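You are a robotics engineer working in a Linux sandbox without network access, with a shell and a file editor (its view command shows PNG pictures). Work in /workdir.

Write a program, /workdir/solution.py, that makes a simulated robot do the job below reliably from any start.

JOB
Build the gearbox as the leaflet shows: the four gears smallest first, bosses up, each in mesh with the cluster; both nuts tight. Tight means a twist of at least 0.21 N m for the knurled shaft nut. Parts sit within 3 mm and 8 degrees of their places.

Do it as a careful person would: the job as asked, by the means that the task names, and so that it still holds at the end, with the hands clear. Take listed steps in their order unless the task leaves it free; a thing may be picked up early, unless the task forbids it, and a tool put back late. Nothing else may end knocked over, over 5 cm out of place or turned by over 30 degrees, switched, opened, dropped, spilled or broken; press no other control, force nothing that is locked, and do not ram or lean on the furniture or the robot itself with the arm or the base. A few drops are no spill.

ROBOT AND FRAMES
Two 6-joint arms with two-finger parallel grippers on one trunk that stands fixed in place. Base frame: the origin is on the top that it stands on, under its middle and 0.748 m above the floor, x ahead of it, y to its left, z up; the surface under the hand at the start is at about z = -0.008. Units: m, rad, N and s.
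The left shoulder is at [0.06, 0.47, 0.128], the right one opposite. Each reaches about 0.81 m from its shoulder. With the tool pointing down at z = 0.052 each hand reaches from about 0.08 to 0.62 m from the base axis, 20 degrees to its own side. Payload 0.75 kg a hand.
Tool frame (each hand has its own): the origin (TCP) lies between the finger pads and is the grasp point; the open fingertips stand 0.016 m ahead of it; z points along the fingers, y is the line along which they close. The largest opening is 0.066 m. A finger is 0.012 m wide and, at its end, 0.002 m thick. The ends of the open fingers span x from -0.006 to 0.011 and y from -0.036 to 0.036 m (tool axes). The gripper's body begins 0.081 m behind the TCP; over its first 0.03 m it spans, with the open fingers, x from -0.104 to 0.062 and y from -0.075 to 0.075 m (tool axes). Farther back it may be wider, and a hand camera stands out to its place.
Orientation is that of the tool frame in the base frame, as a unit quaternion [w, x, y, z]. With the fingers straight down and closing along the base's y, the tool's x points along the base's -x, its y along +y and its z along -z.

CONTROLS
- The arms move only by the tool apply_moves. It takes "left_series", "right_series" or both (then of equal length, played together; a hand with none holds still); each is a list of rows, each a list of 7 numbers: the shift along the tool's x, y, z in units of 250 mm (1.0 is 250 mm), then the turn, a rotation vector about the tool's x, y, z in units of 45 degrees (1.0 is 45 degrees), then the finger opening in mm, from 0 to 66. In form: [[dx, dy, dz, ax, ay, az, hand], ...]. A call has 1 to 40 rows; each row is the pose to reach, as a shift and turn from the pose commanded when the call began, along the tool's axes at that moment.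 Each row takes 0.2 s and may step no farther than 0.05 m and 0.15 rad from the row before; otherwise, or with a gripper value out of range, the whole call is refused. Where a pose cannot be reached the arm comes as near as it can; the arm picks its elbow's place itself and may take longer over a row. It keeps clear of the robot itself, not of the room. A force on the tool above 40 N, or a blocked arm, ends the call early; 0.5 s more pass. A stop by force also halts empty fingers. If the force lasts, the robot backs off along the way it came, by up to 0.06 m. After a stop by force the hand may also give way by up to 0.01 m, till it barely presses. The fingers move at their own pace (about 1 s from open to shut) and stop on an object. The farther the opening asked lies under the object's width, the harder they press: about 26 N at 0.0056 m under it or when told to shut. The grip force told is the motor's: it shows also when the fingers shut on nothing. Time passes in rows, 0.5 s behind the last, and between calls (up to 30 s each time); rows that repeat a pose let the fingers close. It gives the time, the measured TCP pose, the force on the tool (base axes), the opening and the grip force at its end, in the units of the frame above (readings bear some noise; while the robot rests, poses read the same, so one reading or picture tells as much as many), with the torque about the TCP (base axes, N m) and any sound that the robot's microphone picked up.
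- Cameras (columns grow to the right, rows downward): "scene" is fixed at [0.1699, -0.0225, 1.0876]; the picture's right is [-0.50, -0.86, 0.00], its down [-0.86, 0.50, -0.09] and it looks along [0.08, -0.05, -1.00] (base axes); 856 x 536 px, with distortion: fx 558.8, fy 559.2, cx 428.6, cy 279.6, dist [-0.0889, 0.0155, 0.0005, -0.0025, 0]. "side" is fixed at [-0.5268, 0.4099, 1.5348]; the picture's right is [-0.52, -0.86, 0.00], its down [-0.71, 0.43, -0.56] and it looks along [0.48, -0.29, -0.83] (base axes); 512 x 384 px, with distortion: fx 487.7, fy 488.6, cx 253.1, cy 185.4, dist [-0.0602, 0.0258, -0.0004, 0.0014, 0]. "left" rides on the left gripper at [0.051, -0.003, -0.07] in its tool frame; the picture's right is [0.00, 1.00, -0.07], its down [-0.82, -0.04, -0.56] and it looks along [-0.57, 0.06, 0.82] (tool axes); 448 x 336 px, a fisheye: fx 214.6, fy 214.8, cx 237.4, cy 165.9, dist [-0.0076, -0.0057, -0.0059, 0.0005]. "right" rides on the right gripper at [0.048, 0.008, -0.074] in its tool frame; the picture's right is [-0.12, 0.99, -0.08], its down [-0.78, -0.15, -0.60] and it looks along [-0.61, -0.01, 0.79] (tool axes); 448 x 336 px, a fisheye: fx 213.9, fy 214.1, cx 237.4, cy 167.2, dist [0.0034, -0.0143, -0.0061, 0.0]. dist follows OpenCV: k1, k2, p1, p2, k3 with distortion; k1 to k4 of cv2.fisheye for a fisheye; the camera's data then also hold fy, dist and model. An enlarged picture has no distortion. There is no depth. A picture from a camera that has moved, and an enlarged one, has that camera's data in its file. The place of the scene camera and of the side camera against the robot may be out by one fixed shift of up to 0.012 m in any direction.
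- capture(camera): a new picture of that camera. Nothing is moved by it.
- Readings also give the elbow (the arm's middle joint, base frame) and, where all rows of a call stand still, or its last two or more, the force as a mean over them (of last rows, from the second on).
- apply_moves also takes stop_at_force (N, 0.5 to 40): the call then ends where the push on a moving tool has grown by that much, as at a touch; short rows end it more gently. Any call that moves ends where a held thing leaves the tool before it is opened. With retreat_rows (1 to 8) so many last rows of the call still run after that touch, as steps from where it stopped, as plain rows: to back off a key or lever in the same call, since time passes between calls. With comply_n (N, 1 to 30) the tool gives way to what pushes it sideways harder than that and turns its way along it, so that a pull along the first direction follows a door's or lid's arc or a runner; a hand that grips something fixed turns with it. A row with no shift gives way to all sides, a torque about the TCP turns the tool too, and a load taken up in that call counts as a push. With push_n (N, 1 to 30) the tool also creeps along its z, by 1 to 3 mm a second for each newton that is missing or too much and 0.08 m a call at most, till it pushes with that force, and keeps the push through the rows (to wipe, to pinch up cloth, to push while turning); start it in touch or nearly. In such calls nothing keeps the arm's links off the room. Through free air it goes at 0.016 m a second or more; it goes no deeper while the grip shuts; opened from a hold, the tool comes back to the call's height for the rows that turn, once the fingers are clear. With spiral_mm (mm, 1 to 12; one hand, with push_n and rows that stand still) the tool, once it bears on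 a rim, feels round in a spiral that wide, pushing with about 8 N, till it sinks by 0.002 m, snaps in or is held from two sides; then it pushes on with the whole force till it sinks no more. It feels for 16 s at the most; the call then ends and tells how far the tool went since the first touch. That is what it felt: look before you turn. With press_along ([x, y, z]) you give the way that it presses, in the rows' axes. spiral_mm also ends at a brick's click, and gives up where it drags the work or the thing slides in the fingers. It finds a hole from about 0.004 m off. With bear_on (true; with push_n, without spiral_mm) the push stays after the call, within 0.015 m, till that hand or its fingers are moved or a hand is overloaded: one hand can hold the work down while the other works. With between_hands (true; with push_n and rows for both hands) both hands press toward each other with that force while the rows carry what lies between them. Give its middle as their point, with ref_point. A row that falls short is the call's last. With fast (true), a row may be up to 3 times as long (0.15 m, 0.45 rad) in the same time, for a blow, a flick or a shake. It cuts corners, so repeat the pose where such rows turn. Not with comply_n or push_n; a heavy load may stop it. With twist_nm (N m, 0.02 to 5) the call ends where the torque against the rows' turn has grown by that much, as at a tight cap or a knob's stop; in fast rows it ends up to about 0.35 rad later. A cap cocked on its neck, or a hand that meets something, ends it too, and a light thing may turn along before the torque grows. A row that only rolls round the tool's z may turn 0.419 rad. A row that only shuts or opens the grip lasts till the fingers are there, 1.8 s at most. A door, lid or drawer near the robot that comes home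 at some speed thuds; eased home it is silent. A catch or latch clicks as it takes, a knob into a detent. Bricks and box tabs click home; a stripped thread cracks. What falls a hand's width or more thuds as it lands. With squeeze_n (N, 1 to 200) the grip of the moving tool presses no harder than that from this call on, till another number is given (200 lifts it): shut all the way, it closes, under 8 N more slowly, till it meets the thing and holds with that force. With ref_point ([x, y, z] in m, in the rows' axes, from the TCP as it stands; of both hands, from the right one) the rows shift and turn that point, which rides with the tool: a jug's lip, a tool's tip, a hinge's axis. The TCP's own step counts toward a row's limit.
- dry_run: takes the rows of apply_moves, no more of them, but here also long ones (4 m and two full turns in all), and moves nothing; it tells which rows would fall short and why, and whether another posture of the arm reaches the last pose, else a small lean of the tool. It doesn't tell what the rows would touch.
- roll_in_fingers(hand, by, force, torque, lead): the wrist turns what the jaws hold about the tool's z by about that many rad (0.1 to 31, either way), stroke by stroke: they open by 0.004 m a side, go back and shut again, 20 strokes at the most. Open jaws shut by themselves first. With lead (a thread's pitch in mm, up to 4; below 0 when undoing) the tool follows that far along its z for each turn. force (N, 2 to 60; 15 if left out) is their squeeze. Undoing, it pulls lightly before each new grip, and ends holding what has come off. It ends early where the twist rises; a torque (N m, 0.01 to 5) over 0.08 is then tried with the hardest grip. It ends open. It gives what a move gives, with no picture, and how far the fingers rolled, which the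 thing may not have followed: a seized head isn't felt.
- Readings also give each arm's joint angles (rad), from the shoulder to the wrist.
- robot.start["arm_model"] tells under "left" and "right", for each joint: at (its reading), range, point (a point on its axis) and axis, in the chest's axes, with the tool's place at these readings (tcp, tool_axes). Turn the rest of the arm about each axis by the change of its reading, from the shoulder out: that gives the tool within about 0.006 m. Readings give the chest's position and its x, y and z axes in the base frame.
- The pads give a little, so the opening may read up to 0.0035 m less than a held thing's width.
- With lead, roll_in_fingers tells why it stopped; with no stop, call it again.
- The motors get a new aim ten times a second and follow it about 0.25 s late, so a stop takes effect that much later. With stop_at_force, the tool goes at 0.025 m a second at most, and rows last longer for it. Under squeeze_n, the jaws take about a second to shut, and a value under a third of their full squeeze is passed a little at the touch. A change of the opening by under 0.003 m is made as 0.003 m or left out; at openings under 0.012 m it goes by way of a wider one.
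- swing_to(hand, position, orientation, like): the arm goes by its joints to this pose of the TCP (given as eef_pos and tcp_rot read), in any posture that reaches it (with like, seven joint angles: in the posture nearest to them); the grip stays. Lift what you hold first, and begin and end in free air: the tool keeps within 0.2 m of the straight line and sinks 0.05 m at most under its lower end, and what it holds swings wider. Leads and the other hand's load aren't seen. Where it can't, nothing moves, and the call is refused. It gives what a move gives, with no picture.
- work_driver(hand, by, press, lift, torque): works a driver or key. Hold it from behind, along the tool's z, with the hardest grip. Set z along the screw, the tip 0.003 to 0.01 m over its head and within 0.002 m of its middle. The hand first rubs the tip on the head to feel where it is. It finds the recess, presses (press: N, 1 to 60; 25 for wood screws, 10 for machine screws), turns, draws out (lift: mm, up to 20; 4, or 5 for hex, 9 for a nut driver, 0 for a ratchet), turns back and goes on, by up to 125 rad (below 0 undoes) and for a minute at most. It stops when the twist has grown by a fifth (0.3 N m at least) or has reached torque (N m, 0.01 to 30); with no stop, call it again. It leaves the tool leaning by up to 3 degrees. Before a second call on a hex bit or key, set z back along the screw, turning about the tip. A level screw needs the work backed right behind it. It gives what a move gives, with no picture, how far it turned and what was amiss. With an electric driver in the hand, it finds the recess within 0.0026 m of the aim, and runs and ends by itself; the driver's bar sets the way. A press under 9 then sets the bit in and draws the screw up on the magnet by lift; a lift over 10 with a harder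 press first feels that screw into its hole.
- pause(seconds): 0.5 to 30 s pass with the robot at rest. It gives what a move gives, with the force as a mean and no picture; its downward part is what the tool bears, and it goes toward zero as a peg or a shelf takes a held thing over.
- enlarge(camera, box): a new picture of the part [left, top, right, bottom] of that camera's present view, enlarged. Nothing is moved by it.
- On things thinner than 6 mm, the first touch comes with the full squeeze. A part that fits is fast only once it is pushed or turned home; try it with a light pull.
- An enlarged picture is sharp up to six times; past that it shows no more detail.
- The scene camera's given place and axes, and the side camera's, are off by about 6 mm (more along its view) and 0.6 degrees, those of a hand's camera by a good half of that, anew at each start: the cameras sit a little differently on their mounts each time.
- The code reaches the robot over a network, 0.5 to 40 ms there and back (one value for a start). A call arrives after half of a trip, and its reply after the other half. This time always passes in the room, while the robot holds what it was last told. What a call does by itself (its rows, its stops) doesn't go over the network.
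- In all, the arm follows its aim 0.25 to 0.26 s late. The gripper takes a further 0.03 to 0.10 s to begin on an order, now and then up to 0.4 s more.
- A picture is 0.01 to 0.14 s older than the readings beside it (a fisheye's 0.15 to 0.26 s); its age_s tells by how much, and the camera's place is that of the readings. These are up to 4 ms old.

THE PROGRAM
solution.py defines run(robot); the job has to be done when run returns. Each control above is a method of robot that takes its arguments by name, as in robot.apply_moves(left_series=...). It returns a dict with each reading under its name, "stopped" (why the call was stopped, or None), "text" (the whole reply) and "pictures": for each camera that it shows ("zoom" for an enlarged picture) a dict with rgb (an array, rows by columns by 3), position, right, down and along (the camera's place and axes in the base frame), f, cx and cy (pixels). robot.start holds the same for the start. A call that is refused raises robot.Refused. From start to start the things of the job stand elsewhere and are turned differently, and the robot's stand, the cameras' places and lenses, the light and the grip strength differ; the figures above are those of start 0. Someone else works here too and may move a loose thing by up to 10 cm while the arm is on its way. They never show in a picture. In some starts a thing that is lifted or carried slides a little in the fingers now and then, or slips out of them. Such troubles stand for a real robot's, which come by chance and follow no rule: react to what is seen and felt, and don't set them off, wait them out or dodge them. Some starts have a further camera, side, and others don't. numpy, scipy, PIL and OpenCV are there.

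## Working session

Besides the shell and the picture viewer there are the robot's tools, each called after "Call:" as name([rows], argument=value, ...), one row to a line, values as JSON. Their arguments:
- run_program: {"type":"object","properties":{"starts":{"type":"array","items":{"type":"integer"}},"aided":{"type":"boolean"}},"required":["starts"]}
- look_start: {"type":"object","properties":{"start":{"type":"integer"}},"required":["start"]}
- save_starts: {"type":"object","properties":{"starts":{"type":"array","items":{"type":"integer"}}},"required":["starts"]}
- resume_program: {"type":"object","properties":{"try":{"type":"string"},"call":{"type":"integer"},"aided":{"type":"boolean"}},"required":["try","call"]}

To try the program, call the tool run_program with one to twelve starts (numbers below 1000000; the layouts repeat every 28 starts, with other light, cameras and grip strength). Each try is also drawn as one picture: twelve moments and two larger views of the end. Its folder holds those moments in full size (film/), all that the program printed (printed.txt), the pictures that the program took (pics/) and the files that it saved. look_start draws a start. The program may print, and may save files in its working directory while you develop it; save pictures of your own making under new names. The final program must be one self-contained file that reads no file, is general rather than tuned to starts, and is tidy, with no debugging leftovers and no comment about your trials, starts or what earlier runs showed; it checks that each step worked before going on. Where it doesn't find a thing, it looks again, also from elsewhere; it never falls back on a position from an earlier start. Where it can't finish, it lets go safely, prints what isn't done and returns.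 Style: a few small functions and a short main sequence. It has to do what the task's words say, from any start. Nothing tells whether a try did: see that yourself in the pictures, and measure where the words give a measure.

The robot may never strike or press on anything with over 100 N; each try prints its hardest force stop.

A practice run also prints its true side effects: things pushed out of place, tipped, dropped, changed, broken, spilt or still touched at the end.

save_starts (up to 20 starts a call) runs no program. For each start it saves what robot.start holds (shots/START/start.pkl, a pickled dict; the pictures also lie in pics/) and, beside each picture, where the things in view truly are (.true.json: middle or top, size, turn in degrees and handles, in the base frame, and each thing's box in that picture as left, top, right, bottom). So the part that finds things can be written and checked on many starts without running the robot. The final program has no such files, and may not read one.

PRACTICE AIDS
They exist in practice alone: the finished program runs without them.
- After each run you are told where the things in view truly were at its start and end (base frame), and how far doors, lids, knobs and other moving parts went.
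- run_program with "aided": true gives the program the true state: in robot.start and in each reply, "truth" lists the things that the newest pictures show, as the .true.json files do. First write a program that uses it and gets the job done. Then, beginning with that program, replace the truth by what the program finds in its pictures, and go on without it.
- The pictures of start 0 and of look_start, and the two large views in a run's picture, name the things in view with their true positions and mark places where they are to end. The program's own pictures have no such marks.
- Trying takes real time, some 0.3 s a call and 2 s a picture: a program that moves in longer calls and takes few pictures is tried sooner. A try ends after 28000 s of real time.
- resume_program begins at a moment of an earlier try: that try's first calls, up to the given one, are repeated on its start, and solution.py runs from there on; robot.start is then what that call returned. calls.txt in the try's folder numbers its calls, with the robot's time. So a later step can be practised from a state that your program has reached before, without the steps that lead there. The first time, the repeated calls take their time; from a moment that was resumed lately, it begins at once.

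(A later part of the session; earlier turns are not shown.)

```bash
cd /workdir/dev && ls && wc -l p*.py && cat build.sh && cat p1_base.py p2_arm.py
```

```text
base_2.pkl
base_28.pkl
build.sh
ed.py
exp1.py
exp2.py
exp3.py
exp4.py
exp5.py
h1.py
h2.py
kin0.py
lib.py
meas.py
meas2.py
meas3.py
mkplate.py
mont.py
o1.txt
o2.txt
old
p1_base.py
p2_arm.py
p3_sight.py
p4_plan.py
p5_job.py
pl
pm.py
pm2.py
pm3.py
pm4.py
pm5.py
pv.py
q1.py
q2.py
q3.py
q4.py
q5.py
rec.py
reg0.py
reg_0.pkl
reg_2.pkl
reg_5.pkl
resume.py
seqs.pkl
t1.py
t10.py
t11.py
t12.py
t13.py
t14.py
t15.py
t16.py
t2.py
t3.py
t4.py
t5.py
t6.py
t7.py
t8.py
t9.py
undef.py
util.py
v1
v9.py
views_2.pkl
views_28.pkl
x1.py
  252 p1_base.py
  287 p2_arm.py
  187 p3_sight.py
  259 p4_plan.py
  414 p5_job.py
   21 pm.py
   29 pm2.py
   30 pm3.py
    5 pm4.py
    7 pm5.py
   14 pv.py
 1505 total
#!/bin/bash
# build.sh [final]
cd /workdir/dev
if [ "$1" = final ]; then cat p1_base.py p2_arm.py p3_sight.py p4_plan.py p5_job.py | grep -v '#D$' > ../solution.py
else cat p1_base.py p2_arm.py p3_sight.py p4_plan.py p5_job.py $1 rec.py > ../solution.py; fi
python -m py_compile ../solution.py && wc -l ../solution.py
"""Builds the gearbox of the leaflet with two soft arms.

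The scene camera maps the bench. Each hand camera finds its own place against the wood grain of that map, which
calibrates the arms, and measures every part before it is gripped, in the fingers, and after it is let go.
Poses are 4 x 4 matrices in the base frame; lengths are in metres unless a table says millimetres.
"""
from copy import copy
from dataclasses import dataclass, replace
from itertools import product

import cv2
import numpy as np
from numpy.linalg import inv, norm
from scipy.spatial.transform import Rotation

MM, DEG = 0.001, np.pi / 180
UP = np.array([0.0, 0.0, 1.0])


class Setback(Exception):
    """A step did not work."""


# ---------------------------------------------------------------- geometry

def frame(position=(0, 0, 0), turn=(0, 0, 0)):
    pose = np.eye(4)
    pose[:3, :3] = cv2.Rodrigues(np.array(turn, float))[0]
    pose[:3, 3] = position
    return pose


def twist(vector):
    return frame(vector[:3], vector[3:6])


def untwist(pose):
    return np.r_[pose[:3, 3], Rotation.from_matrix(pose[:3, :3]).as_rotvec()]


def from_axes(position, axes):
    return frame(position, Rotation.from_matrix(np.transpose(axes)).as_rotvec())


def apply(pose, points):
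    return np.asarray(points) @ pose[:3, :3].T + pose[:3, 3]


def raised(pose, height):
    return frame(UP * height) @ pose


def gap(start, goal):
    """Shift and turn from one pose to another, in base axes."""
    return np.r_[goal[:3, 3] - start[:3, 3], untwist(goal @ inv(start))[3:]]


def heading(vector):
    return np.arctan2(vector[1], vector[0])


def level_way(angle):
    return np.array([np.cos(angle), np.sin(angle), 0])


def wrap(angle, period=2 * np.pi):
    return (angle + period / 2) % period - period / 2


def slopes(function, x, step=1e-6):
    """Value and numerical Jacobian."""
    value = function(x)
    return value, np.stack([(function(x + step * unit) - value) / step for unit in np.eye(len(x))], -1)


def robust_fit(errors, spread, scales, x=None):
    """Minimises errors(x), rows of errors in sigmas, ignoring far-out rows; x is expected within spread of zero."""
    x = np.zeros(len(spread)) if x is None else x
    prior = np.asarray(spread) ** -2.0
    for scale in scales:
        error, jacobian = slopes(errors, x)
        weight = 1 / (1 + (error ** 2).sum(1) / scale ** 2)
        rows = (jacobian * weight[:, None, None]).reshape(-1, len(x))
        information = rows.T @ rows + np.diag(prior)
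        x = x - np.linalg.solve(information, rows.T @ (error * weight[:, None]).ravel() + prior * x)
    return x


# ---------------------------------------------------------------- cameras and the map of the bench

def sample(image, pixels):
    pixels = np.clip(pixels, -1e4, 1e4).astype(np.float32)
    return cv2.remap(image, pixels[..., 0], pixels[..., 1], cv2.INTER_LINEAR, borderMode=cv2.BORDER_REPLICATE)


def blur(image, sigma):
    return cv2.GaussianBlur(image, (0, 0), sigma)


def level_grid(low, high, z, pitch):
    x, y = np.meshgrid(np.arange(low[0], high[0], pitch), np.arange(low[1], high[1], pitch), indexing='ij')
    return np.stack([x, y, np.full_like(x, z)], -1)


class View:
    """A picture with its camera: a fisheye's, or an enlarged one, which has no distortion."""

    def __init__(self, picture):
        self.colour = picture['rgb'].astype(np.float32)
        self.focal = np.array([picture['f'], picture.get('fy', picture['f'])])
        self.centre = np.array([picture['cx'], picture['cy']])
        self.lens = np.r_[picture['dist'][::-1], 1] if picture.get('model') == 'fisheye' else None
        self.pose = from_axes(picture['position'], [picture[axis] for axis in ('right', 'down', 'along')])

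    @property
    def size(self):
        return np.array(self.colour.shape[1::-1])

    def project(self, points):
        local = apply(inv(self.pose), points)
        flat = local[..., :2] / np.maximum(local[..., 2:], 1e-6)
        if self.lens is not None:
            tangent = norm(flat, axis=-1, keepdims=True) + 1e-12
            angle = np.arctan(tangent)
            flat = flat / tangent * angle * np.polyval(self.lens, angle ** 2)
        return flat * self.focal + self.centre

    def margin(self, pixels):
        return np.minimum(pixels, self.size - 1 - pixels).min(-1)

    def flatten(self, grid):
        """Logarithmic colours at a grid of points, and which of the points are in the picture."""
        pixels = self.project(grid)
        colour = sample(self.colour, pixels)
        return np.log(colour + 12), (self.margin(pixels) > 0) & colour.any(-1)


def stitch(tiles):
    """One view out of three by three enlargements."""
    whole, total = copy(tiles[4]), 0
    whole.centre = whole.centre + whole.size
    for tile in tiles:
        zoom = whole.focal / tile.focal
        weight = np.minimum(tile.margin(np.indices(tile.size).T), 40).astype(np.float32)[..., None]
        placing = np.c_[np.diag(zoom), whole.centre - zoom * tile.centre]
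        total = total + cv2.warpAffine(np.dstack([tile.colour * weight, weight]), placing, 3 * whole.size)
    whole.colour = total[..., :3] / np.maximum(total[..., 3:], 1e-6)
    return whole


def grain(grey):
    return np.tanh((blur(grey, 1) - blur(grey, 4)) / 0.05)


def meet_level(origin, rays, z):
    return origin + rays * ((z - origin[2]) / rays[..., 2])[..., None]


@dataclass
class Matches:
    """Patches of the bench: rays in a hand camera, places on the map, and weights across and along the grain."""
    rays: np.ndarray
    places: np.ndarray
    weights: np.ndarray

    def errors(self, camera, remap=lambda places: places):
        places = remap(self.places)
        seen = meet_level(camera[:3, 3], self.rays @ camera[:3, :3].T, places[:, 2])
        return np.einsum('nij,nj->ni', self.weights, (seen - places)[:, :2])

    def agreeing(self, camera):
        good = norm(self.errors(camera), axis=1) < 3
        return Matches(self.rays[good], self.places[good], self.weights[good])


def match_patch(area, patch):
    """Shift of a patch from the middle of an area, in cells, and its weight; None without a clear match."""
    score = cv2.matchTemplate(area, patch, cv2.TM_CCOEFF_NORMED).astype(float)
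    i, j = np.unravel_index(score.argmax(), score.shape)
    if score[i, j] < 0.6 or min(i, j) == 0 or max(i, j) == len(score) - 1:
        return None
    s = score[i - 1:i + 2, j - 1:j + 2]
    skew = (s[0, 2] + s[2, 0] - s[0, 0] - s[2, 2]) / 4
    bend, axes = np.linalg.eigh([[2 * s[1, 1] - s[0, 1] - s[2, 1], skew], [skew, 2 * s[1, 1] - s[1, 0] - s[1, 2]]])
    bend = np.maximum(bend, 1e-4)
    fine = axes @ np.clip(axes.T @ [s[2, 1] - s[0, 1], s[1, 2] - s[1, 0]] / (2 * bend), -1, 1)
    sigma = np.sqrt((1.01 - s[1, 1]) / (30 * bend) + 0.2 ** 2)
    return fine + [i, j] - len(score) // 2, axes.T / sigma[:, None]


class Bench:
    """The bench top as the scene camera shows it, on a map with cells of a millimetre."""
    LOW, HIGH, PATCH = (-0.12, -0.8), (0.72, 0.7), 22

    def __init__(self, robot):
        self.robot, self.z, self.correction = robot, 0.0, np.eye(4)

    def photograph(self):
        size = np.array(self.robot.start['pictures']['scene']['rgb'].shape[1::-1])
        corners = [size * 5 // 16 * step for step in product(range(3), repeat=2)]
        boxes = [np.r_[corner, corner + size * 3 // 8].tolist() for corner in corners]
        self.view = stitch([View(self.robot.enlarge(camera='scene', box=box)['pictures']['zoom']) for box in boxes])
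        self.draw(self.correction)

    def draw(self, correction):
        self.view.pose = self.view.pose @ correction
        self.grid = level_grid(self.LOW, self.HIGH, self.z, MM)
        self.colour, self.seen = self.view.flatten(self.grid)
        grey = self.colour.mean(2)
        self.grain = {cell: grain(blur(grey, 0.5 * cell)[::cell, ::cell]) for cell in (1, 2, 3)}

    def correct(self, correction, z):
        self.correction, self.z = self.correction @ correction, z
        self.draw(correction)

    def remapped(self, places, correction, z):
        """Where places of the map would lie with a corrected scene camera and bench height."""
        better = self.view.pose @ correction
        return meet_level(better[:3, 3], apply(inv(self.view.pose), places) @ better[:3, :3].T, z)

    def match(self, view, cell, reach):
        n, eye = self.PATCH, view.pose[:3, 3]
        span = 1.8 * (eye[2] - self.z)
        first = np.maximum((eye[:2] - span - self.LOW) / (cell * MM), 0).astype(int)
        window = tuple(slice(i, i + int(2 * span / (cell * MM))) for i in first)
        grid, area = self.grid[::cell, ::cell][window], np.pad(self.grain[cell][window], reach)
        colour, seen = view.flatten(grid)
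        picture, usable = grain(colour.mean(2)), seen & self.seen[::cell, ::cell][window]
        found = []
        for i, j in product(*(range(0, size - n, n * 2 // 3) for size in usable.shape)):
            if usable[i:i + n, j:j + n].all():
                hit = match_patch(area[i:i + n + 2 * reach, j:j + n + 2 * reach], picture[i:i + n, j:j + n])
                if hit:
                    middle = (grid[i, j] + grid[i + n - 1, j + n - 1]) / 2
                    found.append((middle, middle + np.r_[hit[0] * cell * MM, 0], hit[1] / (cell * MM)))
        if len(found) < 5:
            return None
        middles, places, weights = map(np.array, zip(*found))
        return Matches(apply(inv(view.pose), middles), places, weights)

    def locate(self, view, rounds):
        """Corrects a hand view's pose against the map. Returns the agreeing patches, or None if too few agree."""
        guess, spread = view.pose, np.r_[[0.3 * MM] * 3, [0.1 * DEG] * 3] * np.prod(rounds[0])
        for cell, reach in rounds:
            matches = self.match(view, cell, reach)
            if not matches:
                return None
            change = robust_fit(lambda x: matches.errors(guess @ twist(x)), spread,
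                                (4 * reach, 2 * reach, reach, 3, 2, 2), untwist(inv(guess) @ view.pose))
            view.pose = guess @ twist(change)
        good = matches.agreeing(view.pose)
        return good if len(good.rays) > max(25, 0.55 * len(matches.rays)) else None


# ---------------------------------------------------------------- the arms

FINGERTIP = 16 * MM
WIDE_OPEN = 66 * MM
WRIST = 0.2
TRAVEL_HEIGHT = 0.185
NEAR_FOOT = 0.23


def pointing_down(position, yaw, tilt=0.0, cant=0.0):
    """Tool pose with the camera behind the fingers as seen along yaw; they lean forward by tilt and sideways by cant."""
    return frame(position, UP * yaw) @ frame(turn=(cant, 0, 0)) @ frame(turn=(0, np.pi - tilt, 0))


def yaw_of(tool):
    return heading(tool[:3, 1]) - np.pi / 2


class Arm:
    """One arm. Its poses are true ones: the readings, corrected by the calibration."""
    JOINTS = [0, 1, 3, 4, 5, 6]
    FRICTION = np.array([2.6, 4.5, 6.5, 2, 3, 2.3]) * 1e-3
    FRICTION_PER_LEVER, SAG_PER_LEVER = np.array([[0, 32, 0, 0, 0, 0], [0, 50, 16, 0, 0, 0]]) * 1e-3
    FLAWS = np.r_[[2 * DEG] * 6, [1 * DEG] * 6, [3 * MM] * 3, [0.4 * DEG] * 3]

    def __init__(self, robot, side, bench):
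        self.robot, self.side, self.bench = robot, side, bench
        start, model = robot.start, robot.start['arm_model'][side]
        chest = from_axes(start['chest position'], start['chest axes'])
        self.points = apply(chest, model['point'])[self.JOINTS]
        axes = np.array(model['axis'])[self.JOINTS] @ chest[:3, :3].T
        self.axes = axes / norm(axes, axis=1, keepdims=True)
        self.zero, self.limits = np.array(model['at'])[self.JOINTS], np.array(model['range'])[self.JOINTS]
        self.zero_tool = chest @ from_axes(model['tcp'], model['tool_axes'])
        self.shoulder, self.outward = self.points[1], np.sign(self.points[1, 1])
        self.length = norm(self.points[2] - self.shoulder) + norm(self.points[4] - self.points[2])
        self.flaws, self.slack = np.zeros(len(self.FLAWS)), np.zeros(6)
        self.opening, self.hanging, self.parked, self.other = WIDE_OPEN, 0.0, False, None
        self.note(start)
        self.camera = View(start['pictures'][side])
        self.bracket = inv(self.chain(self.joints)[0]) @ self.camera.pose

    def chain(self, joints):
        """Tool pose and Jacobian."""
        pose, points, axes = np.eye(4), [], []
        for point, axis, angle in zip(self.points, self.axes, joints - self.zero):
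            points.append(apply(pose, point))
            axes.append(pose[:3, :3] @ axis)
            pose = pose @ frame(point, axis * angle) @ frame(-point)
        pose = pose @ self.zero_tool
        return pose, np.c_[np.cross(axes, pose[:3, 3] - points), axes].T

    def bent(self, joints, flaws):
        """True joint angles: each is off by a constant and gives under the hand's weight."""
        return joints + flaws[:6] + flaws[6:12] * self.chain(joints)[1][2]

    def camera_at(self, joints, flaws):
        return self.chain(self.bent(joints, flaws))[0] @ self.bracket @ twist(flaws[12:])

    def solve(self, pose, joints):
        for _ in range(6):
            reached, jacobian = self.chain(joints)
            change = np.linalg.solve(jacobian.T @ jacobian + 1e-5 * np.eye(6), jacobian.T @ gap(reached, pose))
            joints = joints + change / max(1, norm(change) / 0.4)
        return joints

    @property
    def pose(self):
        return self.chain(self.bent(self.joints, self.flaws))[0]

    @property
    def holding(self):
        return self.opening == 0 and self.width > 4 * MM

    def note(self, reply):
        joints = np.array(reply[f'{self.side}_joint angles'])[self.JOINTS]
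        pose, jacobian = self.chain(joints)
        self.joints = joints + np.linalg.pinv(jacobian[:3]) @ (reply[f'{self.side}_eef_pos'] - pose[:3, 3])
        self.width = reply[f'{self.side}_gripper_width']

    def series(self, rows):
        """Shifts and turns from the commanded pose, at the present opening, as the robot takes them."""
        units = [0.25] * 3 + [np.pi / 4] * 3
        return {f'{self.side}_series': [[*(row / units).tolist(), float(self.opening / MM)] for row in rows]}

    def play(self, rows, **options):
        """Returns why the robot stopped or fell short, if it did."""
        reply = self.robot.apply_moves(**self.series(rows), **options)
        self.note(reply)
        if reply['stopped']:
            self.slack = np.divide(*self.sag_and_friction(self.joints))
        return reply['stopped'] or ('a pose is out of reach' if 'out of reach' in reply['text'] else '')

    def sag_and_friction(self, joints):
        lever = -self.chain(joints)[1][2]
        return self.SAG_PER_LEVER * lever, self.FRICTION + self.FRICTION_PER_LEVER * abs(lever)

    def commands(self, path):
        """For the present pose and each true pose of a path: the pose to command, the joint readings and the slack.

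        slack is how far each joint's command leads it, in units of what friction holds back; only a touch takes it past 1.
        """
        joints, slack = self.bent(self.joints, self.flaws), self.slack
        offset, steps = self.joints - joints, []
        for pose in [None] + path:
            if pose is not None:
                before, joints = joints, self.solve(pose, joints)
                slack = np.clip(np.clip(slack, -1, 1) + (joints - before) / 0.0025, -1, 1)
            sag, friction = self.sag_and_friction(joints)
            steps.append((self.chain(joints + offset + friction * slack - sag)[0], joints + offset, slack))
        return map(list, zip(*steps))

    def follow(self, path, touching=False):
        poses, joints, slacks = self.commands(path)
        poses, self.parked = through(poses + poses[-1:], 0.048, 0.14), False
        for first in range(0, len(poses) - 1, 40):
            stopped = self.play([untwist(inv(poses[first]) @ pose) for pose in poses[first + 1:first + 41]])
            if stopped and touching and 'left the tool' not in stopped:
                return
            if stopped:
                raise Setback(stopped)
        missed = (joints[-1] - self.joints) / self.sag_and_friction(self.joints)[1]
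        stuck = abs(self.joints - joints[0]) < 0.003
        self.slack = slacks[-1] + missed if touching else np.clip(slacks[-1] + missed * stuck, -1, 1)

    def move(self, *goals, stride=0.015, touching=False):
        self.follow(through([self.pose, *goals], stride)[1:], touching)

    def descend(self, goal, tolerance, point=(0, 0, FINGERTIP)):
        """Comes down to a pose, anew until a point that rides with the tool is about as near to its goal as asked."""
        for attempt in range(8):
            if attempt:
                self.move(raised(goal, 8 * MM))
            self.move(goal, stride=0.01)
            miss = apply(goal, point) - apply(self.pose, point)
            log('   descend', attempt, miss * 1e3)  #D
            if max(norm(miss[:2]) / tolerance, abs(miss[2]) / (2.5 * MM)) < max(1, attempt / 3):
                return
        raise Setback('the hand does not get there')

    def roll(self, angle, stride=0.4, **options):
        """Turns the last joint alone. Returns why it stopped."""
        angles = np.linspace(0, angle, int(abs(angle) / stride) + 2)[1:]
        return self.play(np.outer(angles, np.eye(6)[5]), **options)

    def stretch(self, pose):
        return norm(apply(pose, (0, 0, -WRIST)) - self.shoulder) / self.length

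    def lifted(self, pose):
        """The pose at a height that clears the work, drawn in as far as reach and the leaflet ask."""
        pose = raised(pose, max(0, self.bench.z + TRAVEL_HEIGHT + self.hanging - pose[2, 3]))
        inward = (self.shoulder - pose[:3, 3]) * [1, 1, 0]
        while self.stretch(pose) > 0.985 or pose[0, 3] > 0.44:
            pose = frame(inward * 0.01) @ pose
        return pose

    def route(self, goal):
        """Poses that lead up, across and down to a pose in free air."""
        start, end = self.lifted(self.pose), self.lifted(goal)
        bearings = [heading(pose[:3, 3] - self.shoulder) for pose in (start, end)]
        yaws = [bearing + wrap(yaw_of(pose) - bearing) for pose, bearing in zip((start, end), bearings)]
        across = line(start, end, 0.04, spin=yaws[1] - yaws[0])
        for pose in across[:-1]:
            radius = pose[:2, 3] - self.shoulder[:2]
            pose[:2, 3] += radius * max(0, 0.19 / norm(radius) - 1)
        return line(self.pose, start, 0.03) + [start] + across + [end] + line(end, goal, 0.03)

    def clears_itself(self, goal):
        """Whether the hand gets to a pose, and a little nearer, without meeting the arm's own foot."""
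        inward = (self.shoulder - goal[:3, 3]) * [1, 1, 0]
        if norm(inward) > NEAR_FOOT:
            return True
        (now, *poses), _, _ = self.commands(self.route(frame(4 * MM * inward / norm(inward)) @ goal))
        rows = [untwist(inv(now) @ poses[index]) for index in np.linspace(0, len(poses) - 1, 12).astype(int)]
        return 'fall short' not in self.robot.dry_run(**self.series(rows))['text']

    def travel(self, goal):
        self.other.park()
        self.follow(self.route(goal))

    def park(self):
        """Swings out of the other arm's way and out of the scene camera's view of the work."""
        if not self.parked:
            place = self.shoulder + [0.06, 0.27 * self.outward, 0.19]
            self.follow(self.route(pointing_down(place, 75 * DEG * self.outward)))
            self.parked = True

    def grip(self, opening, squeeze=200):
        self.opening = opening
        self.play(np.zeros((2, 6)), squeeze_n=squeeze)

    def view_of(self, picture):
        view = View(picture)
        self.joints = self.solve(view.pose @ inv(self.bracket), self.joints)
        view.pose = self.camera_at(self.joints, self.flaws)
        return view

    def settle(self):
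        self.note(self.robot.pause(seconds=0.6))

    def picture(self):
        self.settle()
        return self.view_of(self.robot.capture(camera=self.side)['pictures'][self.side])

    def close_up(self, place, radius):
        """An enlarged picture of what lies within a radius of a place."""
        self.settle()
        self.camera.pose = self.camera_at(self.joints, self.flaws)
        half = self.camera.focal * np.arctan(radius / norm(place - self.camera.pose[:3, 3]))
        middle = np.clip(self.camera.project(place), half, self.camera.size - half)
        box = np.clip([middle - half, middle + half], 0, self.camera.size).astype(int).ravel().tolist()
        return self.view_of(self.robot.enlarge(camera=self.side, box=box)['pictures']['zoom'])


def line(start, goal, stride, turn=0.11, spin=0.0):
    """Poses along a straight line; spin is a turn about the upright that is to be made that way round."""
    way = np.r_[gap(start, goal)[:3], gap(start, frame(turn=-UP * spin) @ goal)[3:]]
    count = int(max(norm(way[:3]) / stride, (norm(way[3:]) + abs(spin)) / turn)) + 1
    upright = frame(-start[:3, 3]) @ start
    return [frame(start[:3, 3] + way[:3] * t, UP * spin * t) @ frame(turn=way[3:] * t) @ upright
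            for t in np.arange(1, count + 1) / count]


def through(corners, stride, turn=0.11):
    return corners[:1] + [pose for start, goal in zip(corners, corners[1:]) for pose in line(start, goal, stride, turn)]


def nearest(arms, place):
    return min(arms, key=lambda arm: norm(arm.shoulder - place))


# ---------------------------------------------------------------- calibration

# x, distance from the middle line, z, turn from the arm's own bearing and tilt (degrees)
CALIBRATION_POSES = [(0.30, 0.30, 0.22, 0, 0), (0.34, 0.16, 0.21, -60, 0), (0.29, 0.05, 0.21, 0, 22),
                     (0.21, 0.15, 0.21, 70, 0), (0.22, 0.26, 0.19, 0, -18), (0.34, 0.28, 0.19, 75, 20),
                     (0.36, 0.38, 0.20, -70, 15)]
FIRST_FIX = ((3, 18), (3, 8), (2, 4), (1, 3), (1, 2))


def fit_flaws(bench, arms, sightings):
    """Fits the scene camera's pose, the bench's height and both arms' flaws to the hand cameras' sightings."""
    solvers = [np.linalg.pinv(slopes(lambda x: matches.errors(view.pose @ twist(x)).ravel(), np.zeros(6))[1])
               for _, _, view, matches in sightings]
    noise = np.r_[[0.3 * MM] * 3, [0.07 * DEG] * 3]

    def errors(x):
        flaws = dict(zip(arms, np.split(x[7:], len(arms))))
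        return np.array([solver @ matches.errors(arm.camera_at(joints, flaws[arm]),
                                                 lambda places: bench.remapped(places, twist(x), bench.z + x[6])).ravel()
                         for (arm, joints, _, matches), solver in zip(sightings, solvers)]) / noise

    spread = np.r_[[8 * MM] * 3, [0.7 * DEG] * 3, 8 * MM, np.tile(Arm.FLAWS, len(arms))]
    x = robust_fit(errors, spread, (1000, 100, 10, 4, 3))
    misfits = norm(errors(x), axis=1)
    for arm, flaws in zip(arms, np.split(x[7:], len(arms))):
        arm.flaws = flaws
    bench.correct(twist(x), bench.z + x[6])
    log('calibration', misfits, [len(s[3].rays) for s in sightings], bench.z)  #D
    return misfits


def calibrate(bench, arms):
    shots = []
    for arm in arms:
        for x, y, z, turn, tilt in CALIBRATION_POSES:
            place = np.array([x, y * arm.outward, z])
            arm.travel(pointing_down(place, heading(place - arm.shoulder) + turn * DEG * arm.outward, tilt * DEG))
            view = arm.picture()
            shots.append((arm, arm.joints, view))
        arm.park()
    for rounds in (FIRST_FIX, FIRST_FIX[1:], FIRST_FIX[2:], FIRST_FIX[3:]):
        sightings = []
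        for arm, joints, view in shots:
            view.pose = arm.camera_at(joints, arm.flaws)
            matches = bench.locate(view, rounds)
            if matches:
                sightings.append((arm, joints, view, matches))
        if len(sightings) < 3:
            raise Setback('the hand cameras do not recognise the bench')
        misfits = fit_flaws(bench, arms, sightings)
    bench.wood = np.concatenate([sighting[3].places for sighting in sightings])
    for arm in arms:
        if sum(sighting[0] is arm and misfit < 8 for sighting, misfit in zip(sightings, misfits)) < 4:
            raise Setback(f'the {arm.side} arm could not be calibrated')
```

```bash
cd /workdir/dev && cat p4_plan.py
```

```text
# ---------------------------------------------------------------- the kit, and where its parts are

@dataclass(eq=False)
class Part:
    name: str
    shape: Shape
    shaft: float           # its place along the plate,
    seat: float            # the height of its seat
    holder: float = 0      # and of the holder it comes on, in nominal millimetres
    pose: np.ndarray = None
    lost_at: np.ndarray = None
    grip: object = None    # the grip that it was last held with
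    tried: tuple = ()      # grips that did not get it up
    threaded: bool = False
    tight: bool = False


TRUNK_RADIUS = 0.07


def leaflet_order():
    return [Part('bronze washer', WASHER, THIN, 22, 35), Part('spacer collar', COLLAR, THICK, 22),
            Part('gear cluster', CLUSTER, THIN, 25), Part('smallest gear', gear(37), THICK, 36),
            Part('small gear', gear(41), THICK, 54), Part('large gear', gear(45), THICK, 72),
            Part('largest gear', gear(48), THICK, 90), Part('black shim', SHIM, THICK, 108, 35),
            Part('bridge', BRIDGE, 0, 111), Part('first nut', NUT, THICK, 123), Part('second nut', NUT, THIN, 123)]


def distances(mask, cell):
    """Signed distance from the marked cells of a map."""
    outside, inside = (cv2.distanceTransform(np.uint8(side), cv2.DIST_L2, 5) for side in (~mask, mask))
    return (outside - inside) * cell


class Kit:
    """The base plate, the parts and what else is on the bench. unit is the length of a nominal millimetre."""
    CELL = 3

    def __init__(self, bench):
        self.bench, self.parts, self.unit = bench, leaflet_order(), MM
        self.plate = self.holder = None

    def on_shaft(self, shaft, height):
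        return self.plate @ frame(np.array([shaft, 0, height]) * self.unit)

    def search_bench(self, view, shape, unit, height, pitch):
        low, high = np.array(self.bench.LOW), np.array(self.bench.HIGH)
        plane = frame([*(low + high) / 2, self.bench.z + height * unit])
        yaws = [0] if shape.round else np.arange(0, np.pi, 2 * pitch / (shape.radius * MM))
        return Search(view, shape, unit, plane, (high - low) / 2 - 0.07, pitch, yaws)

    def spot_plate(self):
        finds = [(self.search_bench(self.bench.view, PLATE, unit, 0, 4 * MM).best(), unit)
                 for unit in np.arange(0.91, 1.05, 0.03) * MM]
        sighting, unit = max(finds, key=lambda find: find[0].score)
        self.plate, growth = fit_edges([self.bench.view], LANDMARKS * unit, sighting.pose,
                                       [3 * MM, 3 * MM, 0, 0, 0, 2 * DEG, 0.02])
        self.unit = unit * growth
        log('plate', sighting.score, self.plate[:3, 3] * 1e3, heading(self.plate[:3, 0]) / DEG, self.unit)  #D

    def measure_plate(self, views):
        """Finds out which shaft is the thick one, the kit's size and the exact place of the plate."""
        ways_round = self.plate, self.plate @ frame((-4.4 * self.unit, 0, 0), UP * np.pi)
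        finds = [(search_together(views, SHAFTS, unit, plate, 8 * MM, 0.6 * MM).best(), unit)
                 for plate, unit in product(ways_round, self.unit * np.arange(0.94, 1.05, 0.006))]
        sighting, unit = max(finds, key=lambda find: find[0].score)
        if sighting.score < 0.15:
            raise Setback('the shafts are not to be seen')
        self.plate, growth = fit_edges(views, LANDMARKS * unit, sighting.pose, [MM, MM, 0.1 * MM, 0, 0, DEG, 0.005])
        self.unit = unit * growth
        log('shafts', np.round(np.reshape([f[0].score for f in finds], (2, -1)).max(1) * 100), f'{unit * 1e3:.3f} {self.unit * 1e3:.3f}', self.plate[:3, 3] * 1e3, gap(sighting.pose, self.plate) * 1e3)  #D

    def spot(self, part, views, heights, decoys=()):
        """The best match for a part in some views, away from other parts and from decoys, and best where it was lost."""
        finds = []
        others = [(other.pose, other.shape) for other in self.parts if other.pose is not None]
        for view, height in product(views, heights):
            search, weight = self.search_bench(view, part.shape, self.unit, height, MM), 1 - height / 1000
            for pose, shape in others + [(decoy, part.shape) for decoy in decoys] + [(self.on_shaft(THICK, 95), COLLAR)]:
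                apart = search.apart(pose, shape.height)
                weight = weight * (apart > 8 * MM) * np.where(apart < shape.radius * self.unit, 0.8, 1)
            if part.lost_at is not None:
                weight = weight * np.where(search.apart(part.lost_at, 0) < 0.13, 1, 0.7)
            elif height == part.holder > 0:
                weight = weight * np.where(self.holder is None or search.apart(self.holder, 3) < 60 * MM, 1.4, 0.9)
            finds.append(search.best(weight))
        return best_of(finds)

    def spot_parts(self):
        """Looks for all the parts in the scene picture, the big and unmistakable ones first."""
        for part in sorted(self.parts, key=lambda part: -part.shape.radius):
            sighting = self.spot(part, [self.bench.view], {0, part.holder})
            part.pose = sighting.pose if sighting.score > 0.45 else None
            if part.holder and self.holder is None:
                self.holder = part.pose
            log('spot', part.name, f'{sighting.score:.2f}', sighting.pose[:3, 3] * 1e3)  #D

    def map_clutter(self):
        """Maps how far each place is from anything that is not bare wood, and from big things like the leaflet.

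        Bare wood is a stretch without steps in colour, seams aside, in which the hand cameras have matched the grain.
        """
        cell, every = self.CELL * MM, np.s_[::self.CELL, ::self.CELL]
        seamless = cv2.morphologyEx(blur(self.bench.colour, 0.7), cv2.MORPH_CLOSE, np.ones((7, 7)))
        steps = cv2.morphologyEx(seamless, cv2.MORPH_GRADIENT, np.ones((5, 5))).max(2) > 0.16
        count, stretches = cv2.connectedComponents(np.uint8(distances((steps | ~self.bench.seen)[every], cell) > 7 * MM))
        matched = np.bincount(self.read_map(stretches, self.bench.wood), minlength=count)
        bare = (matched > 10 + 0.003 * np.bincount(stretches.ravel()))[stretches] & (stretches > 0)
        self.spots, self.to_clutter = self.bench.grid[every], distances(distances(~bare, cell) < -13 * MM, cell) - 4 * MM
        cores = (self.to_clutter < -60 * MM) & (norm(self.spots - self.plate[:3, 3], axis=2) > 0.13)
        self.to_tall = np.maximum(distances(cores, cell) - 85 * MM, self.to_clutter)
        self.to_tall = np.minimum(self.to_tall, norm(self.spots[..., :2], axis=2) - TRUNK_RADIUS)

    def bodies(self, without=None):
        """Rows of x, y, radius and top for the shafts and the parts."""
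        posts = [(self.on_shaft(shaft, 0), 8, STUD_TOP) for shaft in (THIN, THICK)]
        posts += [(part.pose, part.shape.radius, part.shape.height) for part in self.parts
                  if part.pose is not None and part is not without]
        return np.array([(*pose[:2, 3], radius * self.unit, pose[2, 3] + height * self.unit)
                         for pose, radius, height in posts])

    def read_map(self, values, points):
        cells = np.round((points[..., :2] - self.bench.LOW) / (self.CELL * MM)).astype(int)
        return values[tuple(np.moveaxis(np.clip(cells, 0, np.array(values.shape) - 1), -1, 0))]

    def crowding(self, points, bodies):
        """A cost for points of the hand that come near known bodies, low clutter or tall things."""
        beside = norm(points[:, None, :2] - bodies[:, :2], axis=2) - bodies[:, 2]
        known = np.maximum(beside, points[:, None, 2] - bodies[:, 3]).min()
        height = points[:, 2] - self.bench.z
        low = np.maximum(self.read_map(self.to_clutter, points), height - 60 * MM)
        tall = (self.read_map(self.to_tall, points) + 0.2 * height).min()
        return (max(0, 15 * MM - known) * 3 + np.clip(8 * MM - low, 0, 8 * MM).mean() + max(0, 15 * MM - tall) / 2) / MM


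# ---------------------------------------------------------------- choosing an arm and a grip

LEANS = [(tilt * DEG, 0) for tilt in range(-30, 31, 10)]
SIDE_LEANS = [(tilt * DEG, cant * DEG) for tilt, cant in product((0, -20), (-16, -9, 9, 16))]
HOVER = 45 * MM
RELAY_COST = 25


def hand_points(opening):
    """Corners of the fingers, the rail, its bracket, the camera and the motor, in the tool frame."""
    fingers = [(x, side * (opening / MM / 2 + y), 16 - 97 * t) for t in np.linspace(0, 1, 7) for side in (-1, 1)
               for x in (-2 - 22 * t, 8 + 35 * t) for y in (0, 2 + 40 * t)]
    rail = product((-35, 0, 35), range(-80, 81, 20), [-81])
    bracket = product((-104, -80, -56), (-25, 0, 25), [-81])
    camera = product((35, 50, 65), (-18, 0, 18), [-60])
    motor = product((-35, 45), (-40, -20, 0, 20, 40), (-105, -130))
    return np.array([*fingers, *rail, *bracket, *camera, *motor]) * MM


@dataclass
class Grip:
    """How an arm holds a part: the angles of pointing_down, and how awkward it is."""
    arm: Arm
    tilt: float
    cant: float
    yaw: float = 0.0
    cost: float = np.inf

    def tool(self, kit, shape, pose):
        """A nut is held on the axis of the wrist, anything else in the middle of the pads or at their lower corner."""
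        yaw = self.yaw if shape.round else self.yaw + wrap(heading(pose[:3, 0]) - self.yaw, np.pi)
        across = 0.7 * MM if shape is NUT else np.interp(self.tilt / DEG, (-20, 0, 20), (0.5, 2.5, 5.5)) * MM
        tips = UP * (shape.tips + abs(self.cant) * shape.width / 2) * kit.unit
        standing = frame(pose[:3, 3], np.cross(UP, pose[:3, 2]))
        return standing @ pointing_down(tips, yaw, self.tilt, self.cant) @ frame((-across, 0, -FINGERTIP))


def easiest(grips):
    return sorted((grip for grip in grips if grip.cost < np.inf), key=lambda grip: grip.cost)


def best_grip(kit, hold, part, pose, rise, bodies):
    """A hold, turned to the yaw at which it best takes a part at a pose and can also raise it from there."""
    arm, grips = hold.arm, []
    bearing = heading(pose[:3, 3] - arm.shoulder)
    yaws = bearing + np.arange(-135, 136, 15) * DEG if part.shape.round else heading(pose[:3, 0]) + np.r_[0, np.pi]
    hand = hand_points(part.shape.width * kit.unit + 14 * MM)
    for grip in (replace(hold, yaw=yaw) for yaw in yaws):
        tool, roll = grip.tool(kit, part.shape, pose), abs(wrap(grip.yaw - bearing))
        stretch = max(arm.stretch(tool), arm.stretch(raised(tool, rise)))
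        if 0.25 < stretch < 0.985 and roll < 155 * DEG:
            strain = 20 * abs(grip.tilt) + 200 * abs(grip.cant) + 2 * roll + 300 * max(0, stretch - 0.95)
            failures = sum(old.arm is arm and abs(wrap(old.yaw - grip.yaw)) < 25 * DEG for old in part.tried)
            grip.cost = kit.crowding(apply(tool, hand), bodies) + strain + 8 * failures * (pose is part.pose)
            grips.append(grip)
    clear = (grip for grip in easiest(grips) if arm.clears_itself(grip.tool(kit, part.shape, pose)))
    return next(clear, replace(hold, cost=np.inf))


def bench_grip(kit, hold, part, pose):
    return best_grip(kit, hold, part, pose, HOVER + 10 * MM, kit.bodies(part))


def lowest_hold(part):
    """How far down its shaft a part can be carried before the stud meets the palm, in nominal millimetres."""
    return max(part.seat, STUD_TOP - 89 - part.shape.tips)


def shaft_grip(kit, hold, part):
    if hold.cant or hold.tilt < 0 or hold.tilt and part.shape is NUT:
        return replace(hold, cost=np.inf)
    other_shafts = kit.bodies()[:2][[part.shaft != THIN, part.shaft != THICK]]
    rise = (STUD_TOP + 15 - lowest_hold(part)) * kit.unit
    return best_grip(kit, hold, part, kit.on_shaft(part.shaft, lowest_hold(part)), rise, other_shafts)


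def free_spots(kit, part, arm):
    """Bare places on the bench that have room for a part, and how much room."""
    spots, bodies = kit.spots[::7, ::7].reshape(-1, 3), kit.bodies(part)
    room = np.minimum(kit.read_map(kit.to_clutter, spots),
                      (norm(spots[:, None, :2] - bodies[:, :2], axis=2) - bodies[:, 2]).min(1))
    room -= part.shape.radius * kit.unit
    usable = (room > 5 * MM) & (abs(spots[:, 0] - 0.27) < 0.2) & (norm(spots[:, :2], axis=1) > 0.15)
    usable &= norm((abs(spots) - abs(arm.shoulder))[:, :2], axis=1) > NEAR_FOOT + 10 * MM
    return spots[usable], room[usable]


def relays(kit, part, takes, mounts):
    """Plans in which a part is set down and gripped anew, by the same hand or by the other."""
    spots, room = free_spots(kit, part, takes[0].arm)
    tightness = np.maximum(0, 25 - room / MM)
    reach = np.max([norm(spots - grips[0].arm.shoulder, axis=1) for grips in (takes, mounts)], axis=0)
    for index in np.argsort(np.maximum(reach, 0.45) + 4 * MM * tightness)[:25]:
        spot = frame(spots[index], UP * heading(kit.plate[:3, 0]))
        onward = min(bench_grip(kit, mount, part, spot).cost + mount.cost for mount in mounts)
        for take in takes[:5]:
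            leave = bench_grip(kit, take, part, spot)
            yield take.cost + leave.cost + tightness[index] + RELAY_COST + onward, take, leave, spot


def plan(kit, arms, part):
    """The grip to take a part with, the grip to deliver it with, and a spot if it has to be set down on the way."""
    holds = [Grip(arm, *lean) for arm, lean in product(arms, LEANS if part.shape.round else LEANS + SIDE_LEANS)]
    takes = [bench_grip(kit, hold, part, part.pose) for hold in holds]
    mounts = [shaft_grip(kit, hold, part) for hold in holds]
    plans = [(take.cost + mount.cost, take, mount, None) for take, mount in zip(takes, mounts)]
    if easiest(takes) and easiest(mounts) and min(entry[0] for entry in plans) > RELAY_COST:
        plans += relays(kit, part, easiest(takes), easiest(mounts))
    cost, take, deliver, spot = min(plans, key=lambda entry: entry[0])
    log('plan', part.name, f'{cost:.0f} ({take.cost:.0f} {deliver.cost:.0f})', take.arm.side, np.array([take.tilt, take.cant, take.yaw, deliver.yaw]) / DEG, None if spot is None else spot[:2, 3] * 1e3)  #D
    if cost == np.inf:
        raise Setback('it is out of reach')
    return take, deliver, spot


def way_aside(kit, part):
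    """The grip, the part and a near, free spot at which a held part can be set down."""
    arm = part.grip.arm
    spots, room = free_spots(kit, part, arm)
    way = norm(spots - arm.pose[:3, 3], axis=1) + norm(spots - arm.shoulder, axis=1)
    poses = [frame(spot, UP * yaw_of(arm.pose)) for spot in spots[np.argsort(way - 4 * np.minimum(room, 25 * MM))[:25]]]
    return min(((bench_grip(kit, part.grip, part, pose), part, pose) for pose in poses), key=lambda way: way[0].cost)
```

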